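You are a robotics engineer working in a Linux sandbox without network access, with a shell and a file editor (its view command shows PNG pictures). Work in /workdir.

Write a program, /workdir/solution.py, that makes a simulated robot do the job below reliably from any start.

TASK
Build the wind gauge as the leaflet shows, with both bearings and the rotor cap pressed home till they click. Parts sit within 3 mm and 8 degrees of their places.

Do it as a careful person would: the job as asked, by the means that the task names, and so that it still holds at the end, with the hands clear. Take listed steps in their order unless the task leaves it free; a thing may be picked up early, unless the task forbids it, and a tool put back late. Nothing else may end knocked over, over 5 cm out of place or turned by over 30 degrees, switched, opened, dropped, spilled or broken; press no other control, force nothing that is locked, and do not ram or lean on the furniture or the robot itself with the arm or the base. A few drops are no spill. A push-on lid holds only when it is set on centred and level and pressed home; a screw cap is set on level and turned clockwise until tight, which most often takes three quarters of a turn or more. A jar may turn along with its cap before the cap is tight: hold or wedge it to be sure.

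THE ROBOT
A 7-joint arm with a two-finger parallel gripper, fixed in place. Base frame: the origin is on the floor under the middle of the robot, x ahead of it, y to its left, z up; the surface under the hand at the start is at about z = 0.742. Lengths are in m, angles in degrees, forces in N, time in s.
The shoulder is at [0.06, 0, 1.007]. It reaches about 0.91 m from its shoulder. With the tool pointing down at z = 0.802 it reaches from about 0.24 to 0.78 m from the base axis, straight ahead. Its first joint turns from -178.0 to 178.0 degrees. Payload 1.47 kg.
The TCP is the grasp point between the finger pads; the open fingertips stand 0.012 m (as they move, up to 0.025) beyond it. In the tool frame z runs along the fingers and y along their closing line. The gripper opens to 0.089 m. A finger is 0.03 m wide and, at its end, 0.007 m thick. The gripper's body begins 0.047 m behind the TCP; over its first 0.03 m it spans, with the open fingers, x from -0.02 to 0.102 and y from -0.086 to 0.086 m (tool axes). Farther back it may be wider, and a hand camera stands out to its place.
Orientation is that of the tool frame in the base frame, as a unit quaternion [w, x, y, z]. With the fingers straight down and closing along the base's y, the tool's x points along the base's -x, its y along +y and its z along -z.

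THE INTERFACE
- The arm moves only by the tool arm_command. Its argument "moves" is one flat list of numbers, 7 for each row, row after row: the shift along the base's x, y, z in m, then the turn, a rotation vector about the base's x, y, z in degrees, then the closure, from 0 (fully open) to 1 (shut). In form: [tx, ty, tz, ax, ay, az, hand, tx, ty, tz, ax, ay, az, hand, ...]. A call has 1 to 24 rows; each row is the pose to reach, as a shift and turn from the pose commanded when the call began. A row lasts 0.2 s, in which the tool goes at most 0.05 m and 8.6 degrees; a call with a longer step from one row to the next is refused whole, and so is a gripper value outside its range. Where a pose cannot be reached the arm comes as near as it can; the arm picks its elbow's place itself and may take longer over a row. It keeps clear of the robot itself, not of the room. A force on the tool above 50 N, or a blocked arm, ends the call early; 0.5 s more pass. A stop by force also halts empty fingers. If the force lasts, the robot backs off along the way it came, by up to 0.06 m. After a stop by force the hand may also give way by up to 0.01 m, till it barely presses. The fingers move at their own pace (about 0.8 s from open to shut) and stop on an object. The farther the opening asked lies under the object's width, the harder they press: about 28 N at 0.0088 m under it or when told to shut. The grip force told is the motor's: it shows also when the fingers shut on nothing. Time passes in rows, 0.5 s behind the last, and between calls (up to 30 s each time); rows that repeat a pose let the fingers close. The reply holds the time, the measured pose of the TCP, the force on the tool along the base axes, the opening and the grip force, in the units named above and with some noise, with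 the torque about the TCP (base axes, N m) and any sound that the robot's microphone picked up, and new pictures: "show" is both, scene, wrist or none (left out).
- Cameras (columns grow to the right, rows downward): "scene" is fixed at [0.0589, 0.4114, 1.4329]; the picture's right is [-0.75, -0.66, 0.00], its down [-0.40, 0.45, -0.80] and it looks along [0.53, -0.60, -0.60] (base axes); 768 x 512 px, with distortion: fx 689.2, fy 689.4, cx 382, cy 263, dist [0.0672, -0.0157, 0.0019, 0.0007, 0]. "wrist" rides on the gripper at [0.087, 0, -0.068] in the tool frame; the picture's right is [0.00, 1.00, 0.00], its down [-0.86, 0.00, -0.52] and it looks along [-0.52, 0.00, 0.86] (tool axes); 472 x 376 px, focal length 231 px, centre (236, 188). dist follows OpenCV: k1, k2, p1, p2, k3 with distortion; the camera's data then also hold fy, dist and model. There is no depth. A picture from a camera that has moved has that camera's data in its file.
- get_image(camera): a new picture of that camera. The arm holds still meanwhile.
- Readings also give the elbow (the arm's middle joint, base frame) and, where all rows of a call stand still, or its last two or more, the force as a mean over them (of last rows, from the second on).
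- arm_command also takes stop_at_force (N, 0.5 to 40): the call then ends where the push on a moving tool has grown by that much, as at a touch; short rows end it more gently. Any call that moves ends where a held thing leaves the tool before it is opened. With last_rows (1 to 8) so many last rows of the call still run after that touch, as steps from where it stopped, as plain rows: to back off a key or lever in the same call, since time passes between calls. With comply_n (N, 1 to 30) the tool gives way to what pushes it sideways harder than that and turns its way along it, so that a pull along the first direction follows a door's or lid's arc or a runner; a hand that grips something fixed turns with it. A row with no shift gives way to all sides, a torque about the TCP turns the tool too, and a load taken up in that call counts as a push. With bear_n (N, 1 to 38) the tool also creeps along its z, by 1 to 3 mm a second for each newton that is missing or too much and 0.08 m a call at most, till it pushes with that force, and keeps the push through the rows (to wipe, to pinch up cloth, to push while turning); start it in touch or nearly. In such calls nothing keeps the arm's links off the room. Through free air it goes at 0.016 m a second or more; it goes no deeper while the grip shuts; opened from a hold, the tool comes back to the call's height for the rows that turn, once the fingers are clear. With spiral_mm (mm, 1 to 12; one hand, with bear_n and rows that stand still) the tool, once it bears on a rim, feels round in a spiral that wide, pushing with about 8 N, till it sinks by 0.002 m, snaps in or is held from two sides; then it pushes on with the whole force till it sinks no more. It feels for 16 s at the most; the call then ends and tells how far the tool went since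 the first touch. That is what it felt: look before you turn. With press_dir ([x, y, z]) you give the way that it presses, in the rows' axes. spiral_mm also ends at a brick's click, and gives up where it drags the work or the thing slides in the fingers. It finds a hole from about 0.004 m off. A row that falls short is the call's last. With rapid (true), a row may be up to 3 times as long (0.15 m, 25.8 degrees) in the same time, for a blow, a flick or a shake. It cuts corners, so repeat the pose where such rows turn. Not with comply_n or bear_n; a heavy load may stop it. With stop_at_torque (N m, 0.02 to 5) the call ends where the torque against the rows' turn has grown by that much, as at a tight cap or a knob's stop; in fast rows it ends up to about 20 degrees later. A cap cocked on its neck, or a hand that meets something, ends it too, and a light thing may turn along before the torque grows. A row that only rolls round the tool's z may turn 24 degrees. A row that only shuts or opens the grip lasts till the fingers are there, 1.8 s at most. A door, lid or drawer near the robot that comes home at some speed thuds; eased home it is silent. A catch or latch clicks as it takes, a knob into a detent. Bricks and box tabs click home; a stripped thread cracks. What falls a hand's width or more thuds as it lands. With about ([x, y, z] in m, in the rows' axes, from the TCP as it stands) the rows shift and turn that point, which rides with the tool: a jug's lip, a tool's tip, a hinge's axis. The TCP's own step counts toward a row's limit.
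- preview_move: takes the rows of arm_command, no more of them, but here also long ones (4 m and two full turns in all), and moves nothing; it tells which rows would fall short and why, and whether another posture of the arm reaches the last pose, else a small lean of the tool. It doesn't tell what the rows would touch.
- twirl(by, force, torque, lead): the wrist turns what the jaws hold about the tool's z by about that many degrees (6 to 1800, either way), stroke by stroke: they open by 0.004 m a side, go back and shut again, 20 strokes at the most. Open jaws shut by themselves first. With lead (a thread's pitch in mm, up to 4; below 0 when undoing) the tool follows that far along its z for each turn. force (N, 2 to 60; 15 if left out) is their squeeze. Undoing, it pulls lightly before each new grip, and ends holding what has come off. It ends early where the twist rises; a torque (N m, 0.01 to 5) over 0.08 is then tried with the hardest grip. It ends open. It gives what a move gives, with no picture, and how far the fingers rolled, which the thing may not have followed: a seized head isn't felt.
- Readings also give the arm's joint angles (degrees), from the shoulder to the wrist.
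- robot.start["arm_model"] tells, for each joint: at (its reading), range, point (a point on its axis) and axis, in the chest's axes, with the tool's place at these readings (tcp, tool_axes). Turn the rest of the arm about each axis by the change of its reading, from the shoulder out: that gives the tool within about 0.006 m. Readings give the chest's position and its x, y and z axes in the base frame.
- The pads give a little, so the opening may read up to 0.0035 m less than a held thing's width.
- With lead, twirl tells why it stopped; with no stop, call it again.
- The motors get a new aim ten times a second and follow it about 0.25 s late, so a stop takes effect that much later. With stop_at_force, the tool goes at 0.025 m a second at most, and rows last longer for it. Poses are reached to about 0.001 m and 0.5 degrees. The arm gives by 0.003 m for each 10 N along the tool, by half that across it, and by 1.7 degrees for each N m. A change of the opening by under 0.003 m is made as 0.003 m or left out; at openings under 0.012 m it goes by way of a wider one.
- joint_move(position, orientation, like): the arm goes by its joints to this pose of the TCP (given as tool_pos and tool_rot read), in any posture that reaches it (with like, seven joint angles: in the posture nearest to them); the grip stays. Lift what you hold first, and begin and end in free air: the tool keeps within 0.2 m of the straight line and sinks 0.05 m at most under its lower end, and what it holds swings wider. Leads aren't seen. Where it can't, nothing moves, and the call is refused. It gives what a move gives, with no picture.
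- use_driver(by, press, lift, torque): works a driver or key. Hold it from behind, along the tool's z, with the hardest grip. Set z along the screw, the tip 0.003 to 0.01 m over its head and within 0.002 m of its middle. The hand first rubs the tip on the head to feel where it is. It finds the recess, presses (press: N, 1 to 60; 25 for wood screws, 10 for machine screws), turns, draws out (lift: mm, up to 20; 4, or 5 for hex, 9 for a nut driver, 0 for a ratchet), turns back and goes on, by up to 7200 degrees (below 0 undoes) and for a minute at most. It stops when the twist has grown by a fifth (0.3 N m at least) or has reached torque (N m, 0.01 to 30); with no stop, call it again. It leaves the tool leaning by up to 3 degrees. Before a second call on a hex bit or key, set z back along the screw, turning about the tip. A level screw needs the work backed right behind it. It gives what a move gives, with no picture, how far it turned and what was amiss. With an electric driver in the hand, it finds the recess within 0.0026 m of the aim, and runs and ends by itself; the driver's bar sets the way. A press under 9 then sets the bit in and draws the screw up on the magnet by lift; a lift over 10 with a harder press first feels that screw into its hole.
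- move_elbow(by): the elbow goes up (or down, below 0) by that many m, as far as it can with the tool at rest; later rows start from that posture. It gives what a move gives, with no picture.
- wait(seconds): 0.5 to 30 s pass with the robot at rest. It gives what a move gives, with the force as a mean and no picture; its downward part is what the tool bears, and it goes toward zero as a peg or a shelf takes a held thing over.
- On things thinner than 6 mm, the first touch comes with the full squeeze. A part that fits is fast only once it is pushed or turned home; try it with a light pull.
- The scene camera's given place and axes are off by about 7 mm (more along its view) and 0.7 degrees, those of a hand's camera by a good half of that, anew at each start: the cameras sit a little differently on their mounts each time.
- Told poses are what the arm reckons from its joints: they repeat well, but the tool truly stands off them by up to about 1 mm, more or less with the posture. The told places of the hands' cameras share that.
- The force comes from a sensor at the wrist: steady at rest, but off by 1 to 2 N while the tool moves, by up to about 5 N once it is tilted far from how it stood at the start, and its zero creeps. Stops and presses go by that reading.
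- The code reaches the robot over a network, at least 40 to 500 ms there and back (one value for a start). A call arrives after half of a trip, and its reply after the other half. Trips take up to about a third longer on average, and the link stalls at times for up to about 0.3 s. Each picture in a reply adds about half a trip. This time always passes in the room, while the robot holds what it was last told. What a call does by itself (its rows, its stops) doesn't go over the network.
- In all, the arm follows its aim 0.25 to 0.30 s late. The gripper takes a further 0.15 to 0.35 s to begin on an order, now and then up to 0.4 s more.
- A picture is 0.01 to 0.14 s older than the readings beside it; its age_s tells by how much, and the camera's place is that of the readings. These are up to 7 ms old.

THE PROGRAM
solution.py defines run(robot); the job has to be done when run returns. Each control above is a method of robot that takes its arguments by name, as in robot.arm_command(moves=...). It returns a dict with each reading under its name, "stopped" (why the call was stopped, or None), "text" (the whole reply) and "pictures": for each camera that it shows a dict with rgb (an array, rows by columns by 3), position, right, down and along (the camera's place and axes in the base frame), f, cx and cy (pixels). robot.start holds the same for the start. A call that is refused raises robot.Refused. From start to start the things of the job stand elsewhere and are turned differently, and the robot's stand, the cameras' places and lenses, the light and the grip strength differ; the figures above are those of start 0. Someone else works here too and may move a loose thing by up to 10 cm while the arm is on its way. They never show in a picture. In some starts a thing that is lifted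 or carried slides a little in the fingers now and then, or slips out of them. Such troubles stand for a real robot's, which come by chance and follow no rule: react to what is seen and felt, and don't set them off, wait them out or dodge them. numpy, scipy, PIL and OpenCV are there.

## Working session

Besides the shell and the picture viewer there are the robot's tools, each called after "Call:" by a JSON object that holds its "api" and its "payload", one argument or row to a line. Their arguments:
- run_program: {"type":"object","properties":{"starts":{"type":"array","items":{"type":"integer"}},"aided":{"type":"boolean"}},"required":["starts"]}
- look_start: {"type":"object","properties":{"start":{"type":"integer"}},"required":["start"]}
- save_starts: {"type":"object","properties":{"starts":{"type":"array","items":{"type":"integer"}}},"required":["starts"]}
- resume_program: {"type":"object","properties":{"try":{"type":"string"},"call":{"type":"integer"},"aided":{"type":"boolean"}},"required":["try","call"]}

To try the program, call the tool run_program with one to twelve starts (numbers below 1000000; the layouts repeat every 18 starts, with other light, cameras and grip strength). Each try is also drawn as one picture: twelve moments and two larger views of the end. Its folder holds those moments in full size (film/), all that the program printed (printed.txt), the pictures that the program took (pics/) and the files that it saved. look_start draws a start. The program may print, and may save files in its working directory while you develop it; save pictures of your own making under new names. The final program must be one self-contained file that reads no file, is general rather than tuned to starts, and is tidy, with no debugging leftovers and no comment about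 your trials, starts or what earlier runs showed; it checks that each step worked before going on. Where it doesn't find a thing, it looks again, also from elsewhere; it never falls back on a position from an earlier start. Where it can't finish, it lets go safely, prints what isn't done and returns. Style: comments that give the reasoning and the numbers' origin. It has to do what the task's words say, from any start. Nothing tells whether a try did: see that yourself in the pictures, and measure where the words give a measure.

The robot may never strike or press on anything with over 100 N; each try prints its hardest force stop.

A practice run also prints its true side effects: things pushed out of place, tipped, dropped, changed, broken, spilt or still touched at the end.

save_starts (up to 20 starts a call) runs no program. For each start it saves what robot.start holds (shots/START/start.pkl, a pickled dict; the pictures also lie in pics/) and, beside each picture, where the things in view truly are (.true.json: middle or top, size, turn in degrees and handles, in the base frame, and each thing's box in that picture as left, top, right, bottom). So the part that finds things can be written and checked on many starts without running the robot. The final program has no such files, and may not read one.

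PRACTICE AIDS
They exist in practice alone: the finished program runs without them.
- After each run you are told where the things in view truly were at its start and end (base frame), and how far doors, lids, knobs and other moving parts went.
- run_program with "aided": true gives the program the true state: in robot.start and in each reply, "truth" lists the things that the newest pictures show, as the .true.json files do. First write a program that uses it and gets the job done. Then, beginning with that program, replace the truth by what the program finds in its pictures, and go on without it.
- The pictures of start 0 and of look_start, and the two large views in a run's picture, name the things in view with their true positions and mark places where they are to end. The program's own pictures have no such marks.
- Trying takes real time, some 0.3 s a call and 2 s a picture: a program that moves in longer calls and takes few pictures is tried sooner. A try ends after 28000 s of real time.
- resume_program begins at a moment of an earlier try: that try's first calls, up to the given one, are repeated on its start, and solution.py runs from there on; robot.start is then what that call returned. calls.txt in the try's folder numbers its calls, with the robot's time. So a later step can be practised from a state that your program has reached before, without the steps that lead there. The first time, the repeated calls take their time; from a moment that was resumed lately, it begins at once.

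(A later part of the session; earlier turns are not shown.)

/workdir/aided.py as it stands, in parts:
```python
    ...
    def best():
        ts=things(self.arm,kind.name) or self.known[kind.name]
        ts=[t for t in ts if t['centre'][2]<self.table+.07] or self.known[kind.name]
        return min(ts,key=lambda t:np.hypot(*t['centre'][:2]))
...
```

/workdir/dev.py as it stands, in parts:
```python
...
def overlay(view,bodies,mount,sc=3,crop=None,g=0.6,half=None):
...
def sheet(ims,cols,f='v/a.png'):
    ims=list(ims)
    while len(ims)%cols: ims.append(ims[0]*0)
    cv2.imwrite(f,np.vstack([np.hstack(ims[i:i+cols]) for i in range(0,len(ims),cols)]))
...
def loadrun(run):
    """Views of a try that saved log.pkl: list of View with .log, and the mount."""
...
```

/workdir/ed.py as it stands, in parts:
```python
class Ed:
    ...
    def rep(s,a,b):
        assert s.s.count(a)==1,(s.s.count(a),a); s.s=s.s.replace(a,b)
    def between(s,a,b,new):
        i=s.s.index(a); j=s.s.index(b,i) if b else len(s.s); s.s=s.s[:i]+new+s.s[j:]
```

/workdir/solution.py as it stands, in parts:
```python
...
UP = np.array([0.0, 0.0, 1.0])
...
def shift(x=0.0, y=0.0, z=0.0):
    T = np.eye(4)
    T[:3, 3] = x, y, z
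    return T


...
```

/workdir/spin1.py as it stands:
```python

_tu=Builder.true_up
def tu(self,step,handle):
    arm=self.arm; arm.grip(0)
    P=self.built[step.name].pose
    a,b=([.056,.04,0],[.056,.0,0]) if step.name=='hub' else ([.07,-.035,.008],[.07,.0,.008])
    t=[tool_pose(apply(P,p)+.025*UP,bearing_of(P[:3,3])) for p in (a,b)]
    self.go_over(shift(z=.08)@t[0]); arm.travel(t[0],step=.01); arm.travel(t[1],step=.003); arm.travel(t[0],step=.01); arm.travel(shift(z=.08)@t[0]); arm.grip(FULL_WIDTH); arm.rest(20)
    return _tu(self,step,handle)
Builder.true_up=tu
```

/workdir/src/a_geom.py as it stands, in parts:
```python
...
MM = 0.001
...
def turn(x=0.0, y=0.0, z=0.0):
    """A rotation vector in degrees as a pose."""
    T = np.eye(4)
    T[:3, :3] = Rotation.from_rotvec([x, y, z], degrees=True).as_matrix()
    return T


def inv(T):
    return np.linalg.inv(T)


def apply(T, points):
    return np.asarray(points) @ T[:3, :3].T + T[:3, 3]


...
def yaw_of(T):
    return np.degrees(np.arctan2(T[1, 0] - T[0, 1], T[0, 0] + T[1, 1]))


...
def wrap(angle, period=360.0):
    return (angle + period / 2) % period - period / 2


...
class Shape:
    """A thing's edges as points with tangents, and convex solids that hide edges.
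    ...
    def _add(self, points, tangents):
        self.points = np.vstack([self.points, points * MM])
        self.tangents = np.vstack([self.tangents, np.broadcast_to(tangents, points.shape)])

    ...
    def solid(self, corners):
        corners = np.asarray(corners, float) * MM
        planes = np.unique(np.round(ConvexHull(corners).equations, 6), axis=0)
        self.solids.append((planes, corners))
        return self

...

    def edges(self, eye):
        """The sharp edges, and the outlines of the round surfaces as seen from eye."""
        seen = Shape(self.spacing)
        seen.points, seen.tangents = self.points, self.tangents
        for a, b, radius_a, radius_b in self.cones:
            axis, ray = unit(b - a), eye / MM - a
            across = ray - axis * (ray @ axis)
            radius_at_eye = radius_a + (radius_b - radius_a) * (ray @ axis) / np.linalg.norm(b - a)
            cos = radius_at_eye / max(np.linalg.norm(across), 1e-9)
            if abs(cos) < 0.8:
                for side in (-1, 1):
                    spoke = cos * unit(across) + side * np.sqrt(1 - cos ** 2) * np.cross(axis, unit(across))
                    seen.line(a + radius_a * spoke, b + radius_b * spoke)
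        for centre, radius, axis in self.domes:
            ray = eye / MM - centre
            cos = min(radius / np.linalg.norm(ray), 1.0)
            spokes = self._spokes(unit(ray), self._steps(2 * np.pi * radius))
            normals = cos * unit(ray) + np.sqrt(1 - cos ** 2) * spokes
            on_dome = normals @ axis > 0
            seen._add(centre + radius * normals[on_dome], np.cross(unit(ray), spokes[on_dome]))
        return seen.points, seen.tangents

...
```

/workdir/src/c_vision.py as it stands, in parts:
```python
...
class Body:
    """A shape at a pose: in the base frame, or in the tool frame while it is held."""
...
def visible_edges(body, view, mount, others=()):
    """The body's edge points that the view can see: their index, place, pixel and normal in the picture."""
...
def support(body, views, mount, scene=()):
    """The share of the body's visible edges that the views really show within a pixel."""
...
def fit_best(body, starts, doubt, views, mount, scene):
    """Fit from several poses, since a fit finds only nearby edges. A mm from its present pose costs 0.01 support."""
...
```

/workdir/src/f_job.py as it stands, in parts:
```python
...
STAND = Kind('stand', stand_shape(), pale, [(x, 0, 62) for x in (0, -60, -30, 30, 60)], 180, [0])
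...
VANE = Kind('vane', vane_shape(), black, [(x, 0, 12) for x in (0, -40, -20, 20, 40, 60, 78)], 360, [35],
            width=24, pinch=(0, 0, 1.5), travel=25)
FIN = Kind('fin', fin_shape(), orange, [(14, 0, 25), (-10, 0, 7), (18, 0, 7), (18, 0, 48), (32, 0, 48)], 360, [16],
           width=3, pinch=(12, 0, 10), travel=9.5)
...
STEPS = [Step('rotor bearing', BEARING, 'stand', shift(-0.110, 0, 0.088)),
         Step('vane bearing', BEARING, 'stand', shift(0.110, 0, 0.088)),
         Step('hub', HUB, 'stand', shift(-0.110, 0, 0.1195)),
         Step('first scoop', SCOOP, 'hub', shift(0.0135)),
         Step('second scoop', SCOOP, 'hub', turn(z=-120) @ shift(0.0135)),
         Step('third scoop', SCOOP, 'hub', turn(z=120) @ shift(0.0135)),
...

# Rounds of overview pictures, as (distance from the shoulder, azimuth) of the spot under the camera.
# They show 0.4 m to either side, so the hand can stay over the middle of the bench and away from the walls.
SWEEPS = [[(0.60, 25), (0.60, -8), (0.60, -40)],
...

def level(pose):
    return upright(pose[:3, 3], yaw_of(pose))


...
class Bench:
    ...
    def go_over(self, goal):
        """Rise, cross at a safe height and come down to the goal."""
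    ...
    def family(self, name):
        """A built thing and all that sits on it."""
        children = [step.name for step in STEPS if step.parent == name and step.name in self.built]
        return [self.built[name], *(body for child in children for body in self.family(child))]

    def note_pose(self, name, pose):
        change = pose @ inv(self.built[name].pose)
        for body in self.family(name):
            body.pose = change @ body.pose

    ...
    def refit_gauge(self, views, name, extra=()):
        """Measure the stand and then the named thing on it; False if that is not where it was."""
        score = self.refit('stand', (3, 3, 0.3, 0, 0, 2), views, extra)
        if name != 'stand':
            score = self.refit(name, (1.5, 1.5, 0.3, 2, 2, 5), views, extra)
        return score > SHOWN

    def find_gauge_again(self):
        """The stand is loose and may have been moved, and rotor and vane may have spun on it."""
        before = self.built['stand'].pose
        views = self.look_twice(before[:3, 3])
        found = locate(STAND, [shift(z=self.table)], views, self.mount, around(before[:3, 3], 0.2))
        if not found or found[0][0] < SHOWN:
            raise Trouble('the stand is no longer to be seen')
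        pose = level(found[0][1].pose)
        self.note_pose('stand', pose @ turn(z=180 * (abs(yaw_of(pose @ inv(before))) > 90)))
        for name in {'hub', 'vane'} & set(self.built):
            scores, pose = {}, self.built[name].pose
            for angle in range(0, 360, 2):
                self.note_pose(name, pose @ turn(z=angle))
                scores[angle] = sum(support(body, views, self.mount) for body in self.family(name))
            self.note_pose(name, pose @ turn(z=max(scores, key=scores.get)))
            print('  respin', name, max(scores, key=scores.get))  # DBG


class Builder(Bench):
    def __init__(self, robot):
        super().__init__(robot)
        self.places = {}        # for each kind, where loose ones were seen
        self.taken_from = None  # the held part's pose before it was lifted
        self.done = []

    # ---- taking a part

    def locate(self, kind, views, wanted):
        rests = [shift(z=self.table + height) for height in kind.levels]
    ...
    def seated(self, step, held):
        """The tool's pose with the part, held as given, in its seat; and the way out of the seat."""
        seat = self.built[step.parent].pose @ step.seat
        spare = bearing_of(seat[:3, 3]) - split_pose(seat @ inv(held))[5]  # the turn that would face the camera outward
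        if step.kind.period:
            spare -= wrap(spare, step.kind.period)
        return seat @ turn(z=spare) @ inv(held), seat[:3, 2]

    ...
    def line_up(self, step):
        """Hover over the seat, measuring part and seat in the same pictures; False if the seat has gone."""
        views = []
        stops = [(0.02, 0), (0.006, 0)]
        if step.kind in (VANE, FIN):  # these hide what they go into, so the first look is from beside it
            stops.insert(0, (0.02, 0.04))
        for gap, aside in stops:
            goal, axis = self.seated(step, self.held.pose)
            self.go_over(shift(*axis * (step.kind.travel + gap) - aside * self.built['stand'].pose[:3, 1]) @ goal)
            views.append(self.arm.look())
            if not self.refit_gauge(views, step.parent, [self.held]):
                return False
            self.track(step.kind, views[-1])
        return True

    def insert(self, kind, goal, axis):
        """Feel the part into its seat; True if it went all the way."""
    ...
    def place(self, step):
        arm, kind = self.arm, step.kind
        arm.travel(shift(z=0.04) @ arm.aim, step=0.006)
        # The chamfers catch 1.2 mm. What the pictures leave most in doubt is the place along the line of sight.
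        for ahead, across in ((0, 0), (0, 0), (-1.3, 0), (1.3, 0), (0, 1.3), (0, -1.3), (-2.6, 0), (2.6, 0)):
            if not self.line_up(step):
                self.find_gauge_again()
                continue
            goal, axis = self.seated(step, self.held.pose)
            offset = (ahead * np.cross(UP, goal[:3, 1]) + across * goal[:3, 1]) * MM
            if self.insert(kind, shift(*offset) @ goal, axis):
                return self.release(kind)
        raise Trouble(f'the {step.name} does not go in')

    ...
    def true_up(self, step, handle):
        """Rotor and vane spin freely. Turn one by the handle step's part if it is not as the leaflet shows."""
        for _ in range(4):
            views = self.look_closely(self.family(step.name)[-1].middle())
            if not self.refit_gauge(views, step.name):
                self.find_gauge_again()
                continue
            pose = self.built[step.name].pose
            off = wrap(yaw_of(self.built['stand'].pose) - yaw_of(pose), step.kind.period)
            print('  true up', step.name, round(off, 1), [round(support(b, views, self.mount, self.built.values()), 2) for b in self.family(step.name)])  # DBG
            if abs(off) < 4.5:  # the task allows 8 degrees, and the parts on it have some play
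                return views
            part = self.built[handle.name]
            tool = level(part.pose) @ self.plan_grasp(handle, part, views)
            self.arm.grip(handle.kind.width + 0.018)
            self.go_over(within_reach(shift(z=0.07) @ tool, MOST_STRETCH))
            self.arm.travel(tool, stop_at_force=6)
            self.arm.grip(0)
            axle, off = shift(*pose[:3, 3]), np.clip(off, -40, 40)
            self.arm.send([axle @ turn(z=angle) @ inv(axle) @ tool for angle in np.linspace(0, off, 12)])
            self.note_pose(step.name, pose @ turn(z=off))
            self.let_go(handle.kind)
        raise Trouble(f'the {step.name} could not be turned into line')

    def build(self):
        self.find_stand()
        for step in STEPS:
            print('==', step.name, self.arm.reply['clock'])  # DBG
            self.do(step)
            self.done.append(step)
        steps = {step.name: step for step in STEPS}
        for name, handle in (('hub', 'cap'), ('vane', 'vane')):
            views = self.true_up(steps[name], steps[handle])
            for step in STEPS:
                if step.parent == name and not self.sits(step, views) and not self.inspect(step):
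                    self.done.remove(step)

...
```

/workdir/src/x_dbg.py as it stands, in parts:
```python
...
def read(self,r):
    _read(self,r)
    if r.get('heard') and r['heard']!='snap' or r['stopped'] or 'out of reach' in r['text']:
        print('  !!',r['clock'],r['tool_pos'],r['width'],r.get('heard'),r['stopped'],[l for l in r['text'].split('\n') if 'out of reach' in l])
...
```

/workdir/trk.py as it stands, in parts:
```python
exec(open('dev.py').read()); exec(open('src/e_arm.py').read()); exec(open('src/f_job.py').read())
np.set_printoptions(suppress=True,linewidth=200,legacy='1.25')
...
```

```bash
cd /workdir && cat > t1.py <<'EOF'
exec(open('trk.py').read().split("if __name")[0])
vs,m=loadrun('runs/022_start212')
SH={'stand':STAND}; SH.update({s.name:s.kind for s in STEPS})
for v in vs[-32:]:
    l=v.log; tr={t['name'].split()[-1]:t['yaw'] for t in l['truth'] if t['name'].endswith(('hub','vane','fin','arm'))}
    print(v.n,l['tag'],{k:round(yaw_of(p),1) for k,p in l['built'].items() if k in('stand','hub','vane','fin')},tr)
ims=[]
for v in vs[-12:-6]:
    B=[Body(SH[k].shape,p) for k,p in v.log['built'].items()]
    ims.append(overlay(v,B,m,sc=1.3))
sheet(ims,3)
EOF
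python3 t1.py
```

```text
559 close_on<pick<do<build<run {'stand': -94.7, 'hub': -89.9, 'vane': -94.9} {'arm': -95.0, 'hub': -92.0, 'vane': -95.0, 'fin': -111.0}
564 line_up<place<do<build<run {'stand': -94.7, 'hub': -89.9, 'vane': -94.9} {'arm': -95.0, 'hub': -92.0, 'vane': -95.0, 'fin': -95.0}
566 line_up<place<do<build<run {'stand': -94.0, 'hub': -89.1, 'vane': -95.2} {'arm': -95.0, 'hub': -92.0, 'vane': -95.0, 'fin': -95.0}
568 line_up<place<do<build<run {'stand': -94.0, 'hub': -89.1, 'vane': -95.4} {'arm': -95.0, 'hub': -92.0, 'vane': -95.0, 'fin': -96.0}
593 look_at<look_closely<inspect<do<build {'stand': -94.0, 'hub': -89.1, 'vane': -95.2} {'arm': -95.0, 'hub': -92.0, 'vane': -95.0, 'fin': -96.0}
595 look_at<look_closely<inspect<do<build {'stand': -94.0, 'hub': -89.1, 'vane': -95.2} {'arm': -95.0, 'hub': -92.0, 'vane': -95.0, 'fin': -96.0}
606 look_at<look_closely<true_up<tu<build {'stand': -94.6, 'hub': -89.7, 'vane': -95.1, 'fin': -96.6} {'arm': -95.0, 'hub': -120.0, 'vane': -95.0, 'fin': -96.0}
609 look_at<look_closely<true_up<tu<build {'stand': -94.6, 'hub': -89.7, 'vane': -95.1, 'fin': -96.6} {'arm': -95.0, 'hub': -120.0, 'vane': -95.0, 'fin': -96.0}
619 look_at<look_closely<true_up<tu<build {'stand': -94.8, 'hub': -94.8, 'vane': -95.3, 'fin': -96.8} {'arm': -95.0, 'hub': -125.0, 'vane': -95.0, 'fin': -96.0}
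621 look_at<look_closely<true_up<tu<build {'stand': -94.8, 'hub': -94.8, 'vane': -95.3, 'fin': -96.8} {'arm': -95.0, 'hub': -125.0, 'vane': -95.0, 'fin': -96.0}
625 look_at<look_closely<inspect<build<run {'stand': -94.9, 'hub': -94.8, 'vane': -95.3, 'fin': -96.8} {'arm': -95.0, 'hub': -125.0, 'vane': -95.0, 'fin': -96.0}
628 look_at<look_closely<inspect<build<run {'stand': -94.9, 'hub': -94.8, 'vane': -95.3, 'fin': -96.8} {'arm': -95.0, 'hub': -125.0, 'vane': -95.0, 'fin': -96.0}
631 look_at<look_closely<inspect<build<run {'stand': -94.8, 'hub': -94.8, 'vane': -95.2, 'fin': -96.8} {'arm': -95.0, 'hub': -125.0, 'vane': -95.0, 'fin': -96.0}
633 look_at<look_closely<inspect<build<run {'stand': -94.8, 'hub': -94.8, 'vane': -95.2, 'fin': -96.8} {'arm': -95.0, 'hub': -125.0, 'vane': -95.0, 'fin': -96.0}
637 look_at<look_closely<inspect<build<run {'stand': -94.8, 'hub': -91.6, 'vane': -95.3, 'fin': -96.8} {'arm': -95.0, 'hub': -125.0, 'vane': -95.0, 'fin': -96.0}
641 look_at<look_closely<inspect<build<run {'stand': -94.8, 'hub': -91.6, 'vane': -95.3, 'fin': -96.8} {'arm': -95.0, 'hub': -125.0, 'vane': -95.0, 'fin': -96.0}
653 look_at<look_closely<true_up<tu<build {'stand': -94.9, 'hub': -94.2, 'vane': -95.3, 'fin': -96.8} {'arm': -95.0, 'hub': -125.0, 'vane': -77.0, 'fin': -78.0}
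655 look_at<look_closely<true_up<tu<build {'stand': -94.9, 'hub': -94.2, 'vane': -95.3, 'fin': -96.8} {'arm': -95.0, 'hub': -125.0, 'vane': -77.0, 'fin': -78.0}
657 look_at<look_twice<find_gauge_again<true_up<tu {'stand': -94.7, 'hub': -94.0, 'vane': -95.1, 'fin': -96.6} {'arm': -95.0, 'hub': -125.0, 'vane': -77.0, 'fin': -78.0}
659 look_at<look_twice<find_gauge_again<true_up<tu {'stand': -94.7, 'hub': -94.0, 'vane': -95.1, 'fin': -96.6} {'arm': -95.0, 'hub': -125.0, 'vane': -77.0, 'fin': -78.0}
662 look_at<look_closely<true_up<tu<build {'stand': -94.8, 'hub': -88.2, 'vane': -73.3, 'fin': -74.8} {'arm': -95.0, 'hub': -125.0, 'vane': -77.0, 'fin': -78.0}
664 look_at<look_closely<true_up<tu<build {'stand': -94.8, 'hub': -88.2, 'vane': -73.3, 'fin': -74.8} {'arm': -95.0, 'hub': -125.0, 'vane': -77.0, 'fin': -78.0}
666 look_at<look_twice<find_gauge_again<true_up<tu {'stand': -94.7, 'hub': -88.1, 'vane': -73.1, 'fin': -74.7} {'arm': -95.0, 'hub': -125.0, 'vane': -77.0, 'fin': -78.0}
668 look_at<look_twice<find_gauge_again<true_up<tu {'stand': -94.7, 'hub': -88.1, 'vane': -73.1, 'fin': -74.7} {'arm': -95.0, 'hub': -125.0, 'vane': -77.0, 'fin': -78.0}
670 look_at<look_closely<true_up<tu<build {'stand': -94.8, 'hub': -48.2, 'vane': -73.3, 'fin': -74.8} {'arm': -95.0, 'hub': -125.0, 'vane': -77.0, 'fin': -78.0}
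672 look_at<look_closely<true_up<tu<build {'stand': -94.8, 'hub': -48.2, 'vane': -73.3, 'fin': -74.8} {'arm': -95.0, 'hub': -125.0, 'vane': -77.0, 'fin': -78.0}
674 look_at<look_twice<find_gauge_again<true_up<tu {'stand': -94.7, 'hub': -48.1, 'vane': -73.2, 'fin': -74.7} {'arm': -95.0, 'hub': -125.0, 'vane': -77.0, 'fin': -78.0}
676 look_at<look_twice<find_gauge_again<true_up<tu {'stand': -94.7, 'hub': -48.1, 'vane': -73.2, 'fin': -74.7} {'arm': -95.0, 'hub': -125.0, 'vane': -77.0, 'fin': -78.0}
679 look_at<look_closely<true_up<tu<build {'stand': -94.8, 'hub': -42.2, 'vane': -73.3, 'fin': -74.8} {'arm': -95.0, 'hub': -125.0, 'vane': -77.0, 'fin': -78.0}
681 look_at<look_closely<true_up<tu<build {'stand': -94.8, 'hub': -42.2, 'vane': -73.3, 'fin': -74.8} {'arm': -95.0, 'hub': -125.0, 'vane': -77.0, 'fin': -78.0}
683 look_at<look_twice<find_gauge_again<true_up<tu {'stand': -94.7, 'hub': -42.0, 'vane': -73.1, 'fin': -74.6} {'arm': -95.0, 'hub': -125.0, 'vane': -77.0, 'fin': -78.0}
685 look_at<look_twice<find_gauge_again<true_up<tu {'stand': -94.7, 'hub': -42.0, 'vane': -73.1, 'fin': -74.6} {'arm': -95.0, 'hub': -125.0, 'vane': -77.0, 'fin': -78.0}
```

View /workdir/v/a.png

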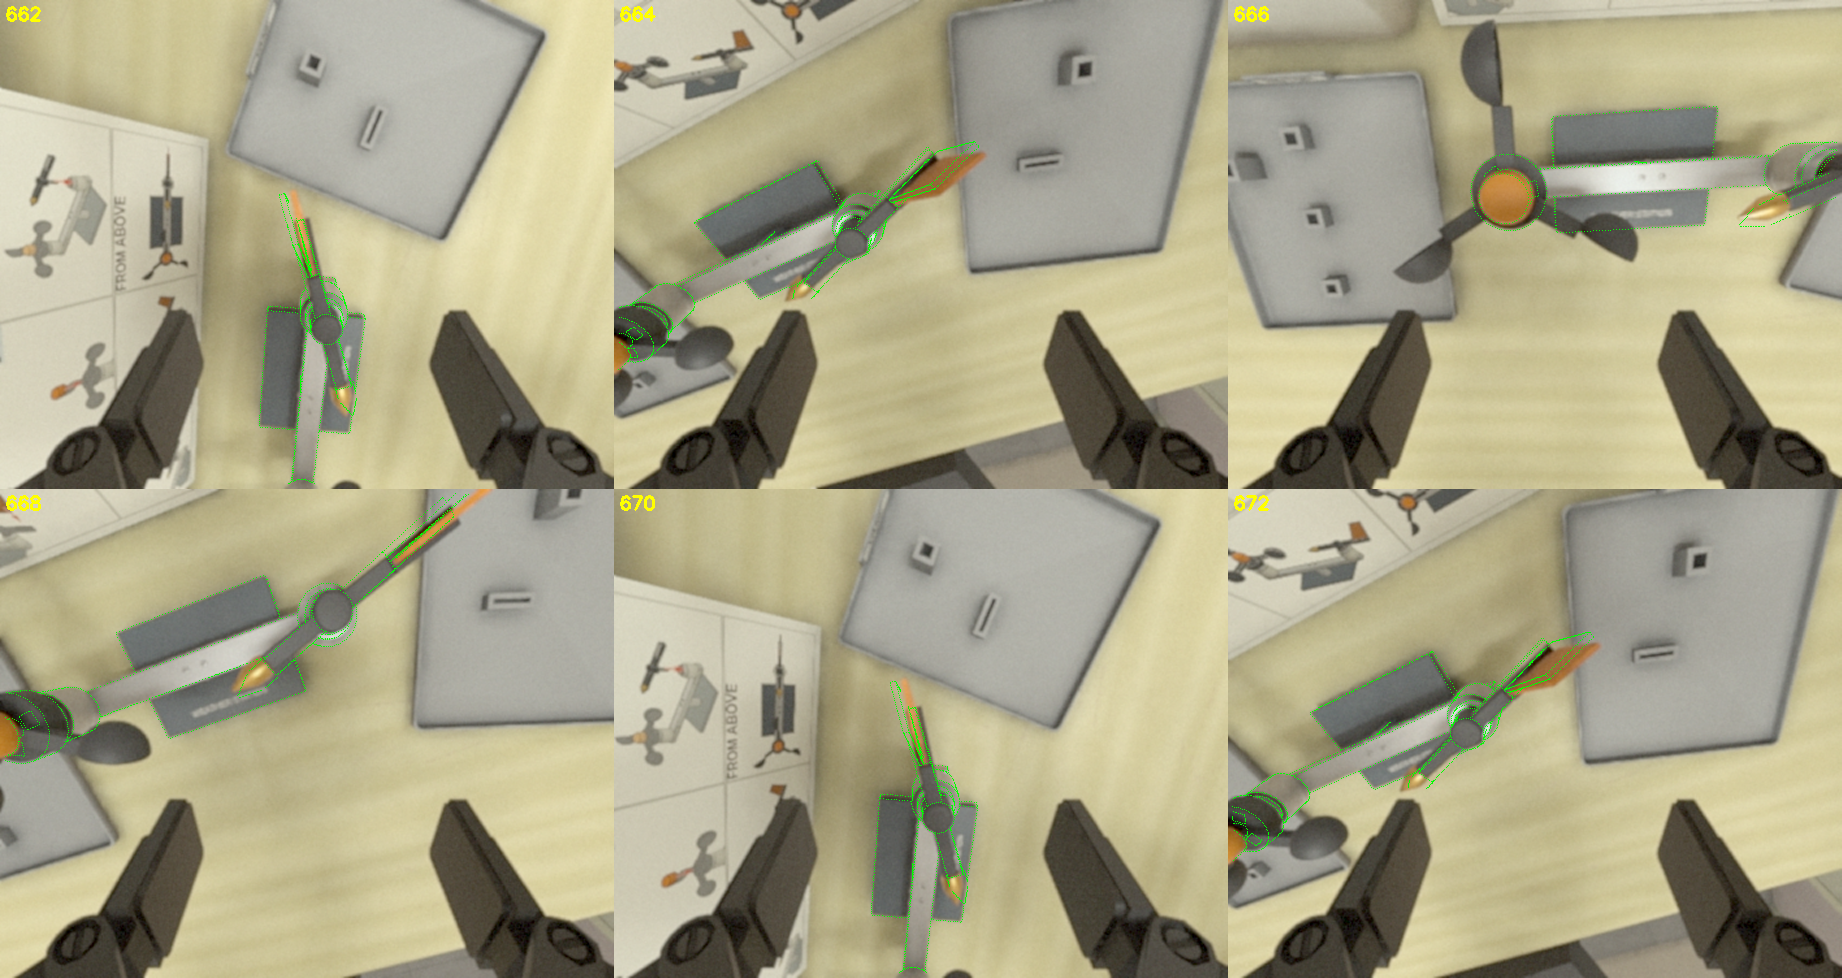

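```bash
cd /workdir && cat > t1.py <<'EOF'
exec(open('trk.py').read().split("if __name")[0])
import time
import matplotlib; matplotlib.use('Agg'); import matplotlib.pyplot as plt
SH={'stand':STAND}; SH.update({s.name:s.kind for s in STEPS})
def bench(v,m):
    b=Builder.__new__(Builder); b.mount=m; b.built={k:Body(SH[k].shape,p.copy()) for k,p in v.log['built'].items()}; return b
fig,ax=plt.subplots(4,2,figsize=(16,12))
for col,run in enumerate(('212','225')):
    vs,m=loadrun('runs/022_start'+run)
    I=[i for i,v in enumerate(vs) if 'true_up' in v.log['tag']][::2]
    hub=[i for i in I if np.linalg.norm(vs[i].tool[:3,3]-vs[i].log['built']['hub'][:3,3])<.16][:1]
    vane=[i for i in I if np.linalg.norm(vs[i].tool[:3,3]-vs[i].log['built']['fin'][:3,3])<.16 and 'closely' in vs[i].log['tag']][:1]
    far=[i for i in I if 'twice' in vs[i].log['tag']][:1]
    for row,(i,name) in enumerate([(hub[0],'hub'),(vane[0],'vane'),(far[0],'vane'),(far[0],'hub')]):
        b=bench(vs[hub[0]],m); views=vs[i:i+2]; pose=b.built[name].pose
        A=np.arange(-60,61,1); S=[]; t0=time.time()
        for a in A:
            b.note_pose(name,pose@turn(z=a)); S.append([support(x,views,m,b.built.values()) for x in b.family(name)])
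        tr=[t['yaw'] for t in views[0].log['truth'] if t['name'].endswith(name)][0]
        ax[row,col].plot(A,S); ax[row,col].plot(A,np.mean(S,axis=1),'k'); ax[row,col].axvline(wrap(tr-yaw_of(pose),120)); ax[row,col].set_title(f'{run} {name} {vs[i].n} {time.time()-t0:.1f}s')
plt.tight_layout(); plt.savefig('v/a.png',dpi=70)
EOF
python3 t1.py
```

```text
Traceback (most recent call last):
  File "/workdir/t1.py", line 3, in <module>
    import matplotlib; matplotlib.use('Agg'); import matplotlib.pyplot as plt
    ^^^^^^^^^^^^^^^^^
ModuleNotFoundError: No module named 'matplotlib'
```

View /workdir/v/a.png

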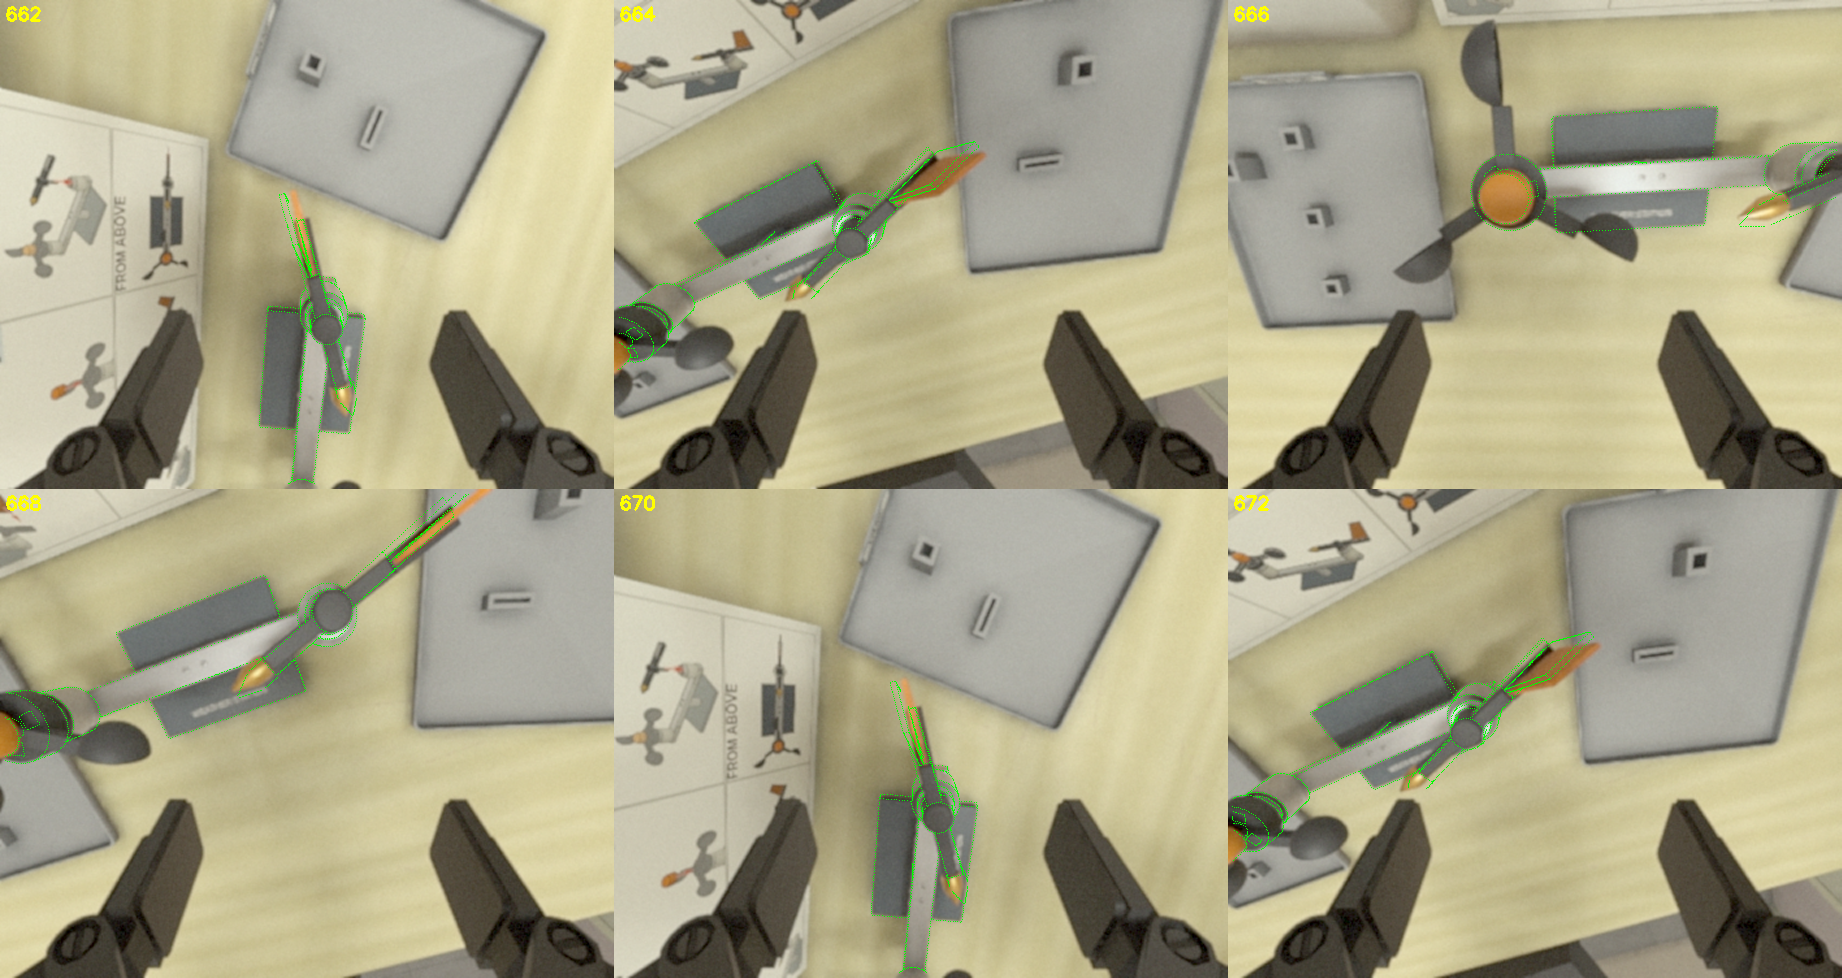

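```bash
cd /workdir && cp -r src src_old4 && cat > e1.py <<'EOF'
from ed import Ed
with Ed('a_geom.py') as e:
    e.rep('''    def edges(self, eye):''','''    def include(self, other, pose):
        """Add another shape, standing at that pose."""
        def placed(point):
            return apply(pose, point * MM) / MM

        self._add(placed(other.points / MM), other.tangents @ pose[:3, :3].T)
        self.cones += [(placed(a), placed(b), *radii) for a, b, *radii in other.cones]
        self.domes += [(placed(centre), radius, pose[:3, :3] @ axis) for centre, radius, axis in other.domes]
        for _, corners in other.solids:
            self.solid(placed(corners / MM))

    def edges(self, eye):''')
with Ed('f_job.py') as e:
    e.between('''            scores, pose = {}, self.built[name].pose''','''

class Builder''','''            self.respin(name, views)

    def respin(self, name, views):
        """Find the turn of the hub or the vane in its bearing; what sits on it shows that best."""
        pose, period = self.built[name].pose, STEP_NAMED[name].kind.period
        whole = Body(Shape(), pose)
        for body in self.family(name):
            whole.shape.include(body.shape, inv(pose) @ body.pose)
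        starts = [pose @ turn(z=spin) for spin in np.arange(-period / 2, period / 2, 3)]
        fit_best(whole, starts, (1.5, 1.5, 0.3, 2, 2, 5), views, self.mount, ())
        self.note_pose(name, whole.pose)
        print('  respin', name, round(yaw_of(whole.pose @ inv(pose)), 1), round(support(whole, views, self.mount), 2))  # DBG
''')
    e.rep('''
# Rounds of overview''','''STEP_NAMED = {step.name: step for step in STEPS}

# Rounds of overview''')
EOF
cat ed.py; python3 e1.py; grep -n -A22 'def find_gauge_again' src/f_job.py | tail -18; grep -n -B6 'class Builder' src/f_job.py
cat > t1.py <<'EOF'
exec(open('trk.py').read().split("if __name")[0])
import time
SH={'stand':STAND}; SH.update({s.name:s.kind for s in STEPS})
def bench(v,m):
    b=Builder.__new__(Builder); b.mount=m; b.built={k:Body(SH[k].shape,p.copy()) for k,p in v.log['built'].items()}; return b
for col,run in enumerate(('212','225')):
    vs,m=loadrun('runs/022_start'+run)
    I=[i for i,v in enumerate(vs) if 'true_up' in v.log['tag']][::2]
    hub=[i for i in I if np.linalg.norm(vs[i].tool[:3,3]-vs[i].log['built']['hub'][:3,3])<.16][:1]
    vane=[i for i in I if np.linalg.norm(vs[i].tool[:3,3]-vs[i].log['built']['fin'][:3,3])<.16 and 'closely' in vs[i].log['tag']][:1]
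    far=[i for i in I if 'twice' in vs[i].log['tag']][:1]
    for row,(i,name) in enumerate([(hub[0],'hub'),(vane[0],'vane'),(far[0],'vane'),(far[0],'hub')]):
        b=bench(vs[hub[0]],m); views=vs[i:i+2]; pose=b.built[name].pose; t0=time.time()
        b.respin(name,views)
        tr=[t['yaw'] for t in views[0].log['truth'] if t['name'].endswith(name)][0]
        print('     true',wrap(tr-yaw_of(pose),120).round(1),round(time.time()-t0,1))
EOF
python3 t1.py
```

```text
class Ed:
    def __init__(s,p): s.p='/workdir/src/'+p; s.s=open(s.p).read()
    def __enter__(s): return s
    def __exit__(s,t,*a):
        if t is None: open(s.p,'w').write(s.s)
    def rep(s,a,b):
        assert s.s.count(a)==1,(s.s.count(a),a); s.s=s.s.replace(a,b)
    def between(s,a,b,new):
        i=s.s.index(a); j=s.s.index(b,i) if b else len(s.s); s.s=s.s[:i]+new+s.s[j:]
315-        if not found or found[0][0] < SHOWN:
316-            raise Trouble('the stand is no longer to be seen')
317-        pose = level(found[0][1].pose)
318-        self.note_pose('stand', pose @ turn(z=180 * (abs(yaw_of(pose @ inv(before))) > 90)))
319-        for name in {'hub', 'vane'} & set(self.built):
320-            self.respin(name, views)
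321-
322-    def respin(self, name, views):
323-        """Find the turn of the hub or the vane in its bearing; what sits on it shows that best."""
324-        pose, period = self.built[name].pose, STEP_NAMED[name].kind.period
325-        whole = Body(Shape(), pose)
326-        for body in self.family(name):
327-            whole.shape.include(body.shape, inv(pose) @ body.pose)
328-        starts = [pose @ turn(z=spin) for spin in np.arange(-period / 2, period / 2, 3)]
329-        fit_best(whole, starts, (1.5, 1.5, 0.3, 2, 2, 5), views, self.mount, ())
330-        self.note_pose(name, whole.pose)
331-        print('  respin', name, round(yaw_of(whole.pose @ inv(pose)), 1), round(support(whole, views, self.mount), 2))  # DBG
332-
328-        starts = [pose @ turn(z=spin) for spin in np.arange(-period / 2, period / 2, 3)]
329-        fit_best(whole, starts, (1.5, 1.5, 0.3, 2, 2, 5), views, self.mount, ())
330-        self.note_pose(name, whole.pose)
331-        print('  respin', name, round(yaw_of(whole.pose @ inv(pose)), 1), round(support(whole, views, self.mount), 2))  # DBG
332-
333-
334:class Builder(Bench):
   best [-9.9  1.7  0.5] [ -2.    0.1 -28.2] 0.4  respin hub -28.2 0.5
     true -30.3 8.0
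   best [ 7.7  0.6 -0.1] [ 0.1 -0.5 17.8] 0.64  respin vane 17.8 0.71
     true 18.1 10.5
   best [ 7.9  0.4 -0.6] [ 1.4 -1.1 17.9] 0.64  respin vane 17.9 0.72
     true 18.1 7.9
   best [-13.    4.2   1.7] [ -3.3   2.4 -35.4] 0.29  respin hub -35.5 0.43
     true -35.3 5.8
   best [-9.8  3.7  0.3] [ -0.3  -0.2 -28. ] 0.46  respin hub -28.0 0.56
     true -29.3 6.9
   best [ 7.9 -0.4  0. ] [-0.3  0.2 17.3] 0.71  respin vane 17.3 0.79
     true 17.3 10.6
   best [ 7.8 -0.7  0. ] [ 0.2 -1.2 17.4] 0.69  respin vane 17.4 0.77
     true 17.3 6.9
   best [-9.4  3.9  0.1] [ -0.9  -0.8 -28.1] 0.36  respin hub -28.1 0.46
     true -29.3 6.0
```

```bash
cd /workdir && cat > t2.py <<'EOF'
exec(open('trk.py').read().split("if __name")[0])
SH={'stand':STAND}; SH.update({s.name:s.kind for s in STEPS})
ims=[]
for run in ('212','225'):
    vs,m=loadrun('runs/022_start'+run)
    for v in [v for v in vs if v.log.get('kind')=='vane' and v.log['what']=='over'][:3]:
        B=[Body(SH[k].shape,p) for k,p in v.log['built'].items()]+[Body(VANE.shape,v.log['held'],True)]
        print(v.n,[len(visible_edges(b,v,m,B)[0]) for b in B])
        ims.append(overlay(v,B,m,sc=1.3))
sheet(ims,3)
EOF
python3 t2.py; grep -A12 '== vane [0-9]' runs/022_start2{12,25}/printed.txt | cut -c30-250
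```

```text
504 [36, 0, 46, 0, 0, 0, 0, 0, 287]
506 [44, 0, 6, 0, 0, 0, 0, 0, 287]
508 [47, 0, 6, 0, 0, 0, 0, 0, 289]
485 [42, 0, 50, 0, 0, 0, 0, 0, 306]
487 [47, 0, 0, 0, 0, 0, 0, 0, 311]
489 [45, 0, 4, 0, 0, 0, 0, 0, 389]
:== vane 648.8
-  places [0.58, 0.36, 0.36, 0.31]
-  found [0.78, 0.46, 0.14, 0.05, 0.04]  T tilt 2 err [ 0.  -0.4 -0.5] -0.4
-  grasp 22 39 [0.639, 0.514] [0.062, 0.035]
-  near 0.84  T tilt 2 err [-0.2  0.  -0.3] -0.5
-  near 0.81  T tilt 2 err [-0.  -0.2 -0.5] -0.4
-  found [0.78, 0.46, 0.17, 0.04, 0.03]  T tilt 0 err [-0.5 -0.9 -0.6] -0.1
-  grasp 0 45 [0.64, 0.567] [0.05, 0.028]
-  near 0.86  T tilt 0 err [-0.5 -0.9 -0.6] -0.1
-  near 0.88  T tilt 0 err [-0.7 -1.  -0.7] -0.2
-  T tilt 0 err [ 0.2 -0.9 -0.7] -0.2
-   stand 0.73 0 [-0.3  0.3]   best [ 0.2 -0.1 -0.3] [ 0.   0.7 -0.1] 0.93  T tilt 0 err [ 0.2 -0.8 -0.9] 0.4
-   stand 0.73 0 [2.1 0.3]   best [ 0.  -0.1  0. ] [ 0.1  0.1 -0. ] 0.95  T tilt 1 err [ 0.3 -0.6 -0.9] -0.1

:== vane 741.3
-  places [0.75, 0.57, 0.53, 0.34]
-  found [0.8, 0.46, 0.15, 0.14, 0.1]  T tilt 2 err [ 1.  -0.2 -1.1] -0.2
-  grasp 0 42 [0.64, 0.553] [0.022, 0.033]
-  near 0.85  T tilt 2 err [ 0.9  0.  -0.8] -0.2
-  near 0.85  T tilt 2 err [ 1.1 -0.3 -0.7] -0.1
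-  T tilt 1 err [ 0.   0.6 -0.6] -0.1
-   stand 0.9 0 [-0.3 -0.4]   best [-1.3 -0.2  2.5] [ 0.  -3.   0.1] 0.81  T tilt 3 err [0.1 1.1 2.2] 0.5
-   stand 0.84 0 [ 1.6 -0.6]   best [-0.7 -0.1 -0.1] [ 0.1 -1.4 -0.1] 0.78  T tilt 0 err [0.7 1.2 3.1] 0.5
-   stand 0.84 0 [ 1.5 -0.5]   best [ 0.1 -0.   0.4] [0.3 0.2 0.3] 0.86  T tilt 2 err [0.5 1.2 2.6] 0.5
-  SHORT  . [ 0.5  0.7 26.9]F[-0.1  0.6  1.3] . . . . . . . . [0.5 0.6 3.1]F[-0.7  1.6  6.5] [0.4 0.7 3.1]F[ 0.8 -0.2  6. ] [0.3 0.7 3.1]F[ 0.8 -0.2  6. ] [0.3 0.7 3.1]F[ 0.7 -0.2  6. ] [0.3 0.7 3.1]F[ 0.7 -0.2  6. ]
-   stand 0.76 2 [0.1 0.1]   best [-0.1 -0.3 -0.4] [-0.3 -0.9 -0.4] 0.8  result [ 0.3  0.1 -0.6][ 1.  -0.3 -0.4] 0.81  T tilt 0 err [ 0.7  0.  -0.8] 0.3
-== fin 856.4
```

View /workdir/v/a.png

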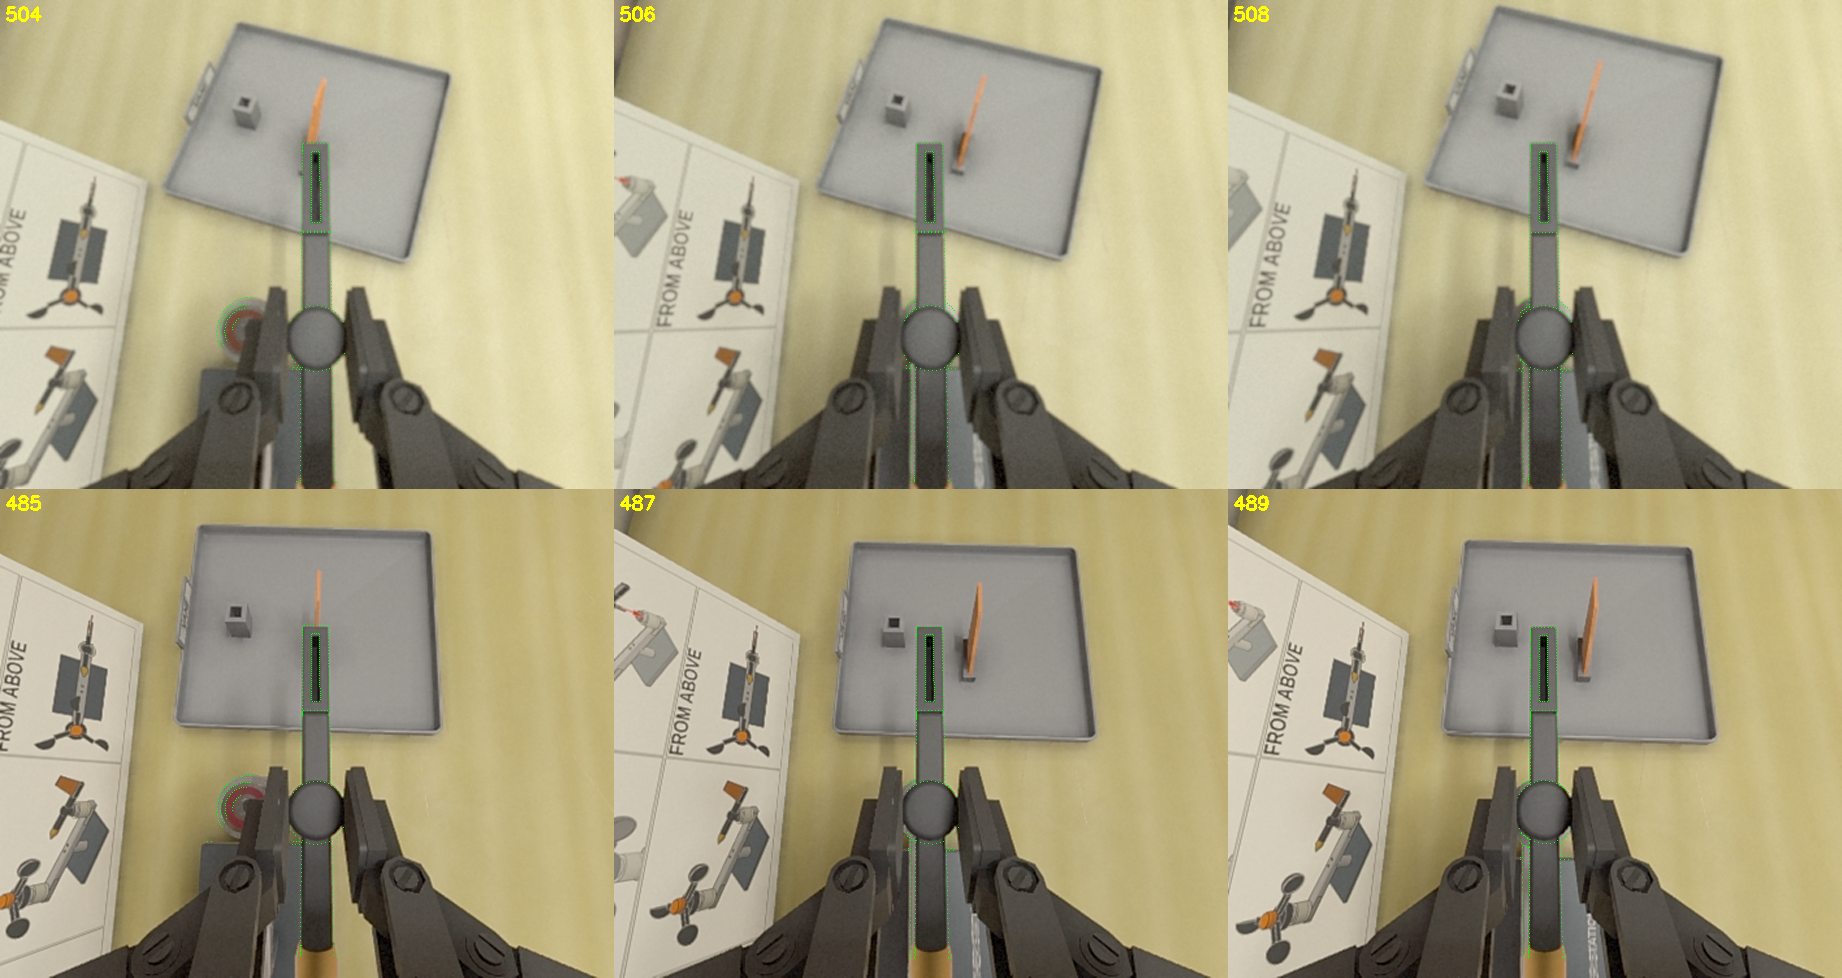

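```bash
cd /workdir && cat > e1.py <<'EOF'
from ed import Ed
with Ed('f_job.py') as e:
    e.rep('''        if step.kind in (VANE, FIN):  # these hide what they go into, so the first look is from beside it
''','''        if step.kind in (VANE, FIN):  # these hide what they go into, so the first look is from beside and behind it
''')
    e.rep('''            self.go_over(shift(*axis * (step.kind.travel + gap) - aside * self.built['stand'].pose[:3, 1]) @ goal)
''','''            away = -aside * (self.built['stand'].pose[:3, 1] + ahead_of(goal))
            self.go_over(shift(*axis * (step.kind.travel + gap) + away) @ goal)
''')
    e.rep('''def level(pose):''','''def ahead_of(tool):
    """The level direction from the fingers toward the camera."""
    return np.cross(UP, tool[:3, 1])


def level(pose):''')
    e.between('''        for ahead, across in ((0, 0), (0, 0)''','''            if self.insert(kind, shift(*offset)''','''        pecks = (0, 0), (0, 0), (0, 0), (-1.3, 0), (1.3, 0), (0, 1.3), (0, -1.3), (-2.6, 0), (2.6, 0)
        for count, (ahead, across) in enumerate(pecks):
            if count == 2:  # two misses: the seat may not be where it is thought to be
                self.find_gauge_again()
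            if not self.line_up(step):
                self.find_gauge_again()
                continue
            goal, axis = self.seated(step, self.held.pose)
            offset = (ahead * ahead_of(goal) + across * goal[:3, 1]) * MM
''')
    e.rep('''            if not self.refit_gauge(views, step.name):
                self.find_gauge_again()
                continue
''','''            if not self.refit_gauge(views, 'stand'):
                self.find_gauge_again()
                continue
            self.respin(step.name, views)
''')
    e.rep('''        steps = {step.name: step for step in STEPS}
''','')
    e.rep('''steps[name], steps[handle]''','''STEP_NAMED[name], STEP_NAMED[handle]''')
EOF
python3 e1.py; cat src/[a-fx]_*.py spin1.py > solution.py; python3 -c "import solution"
```

```text
(no output)
```

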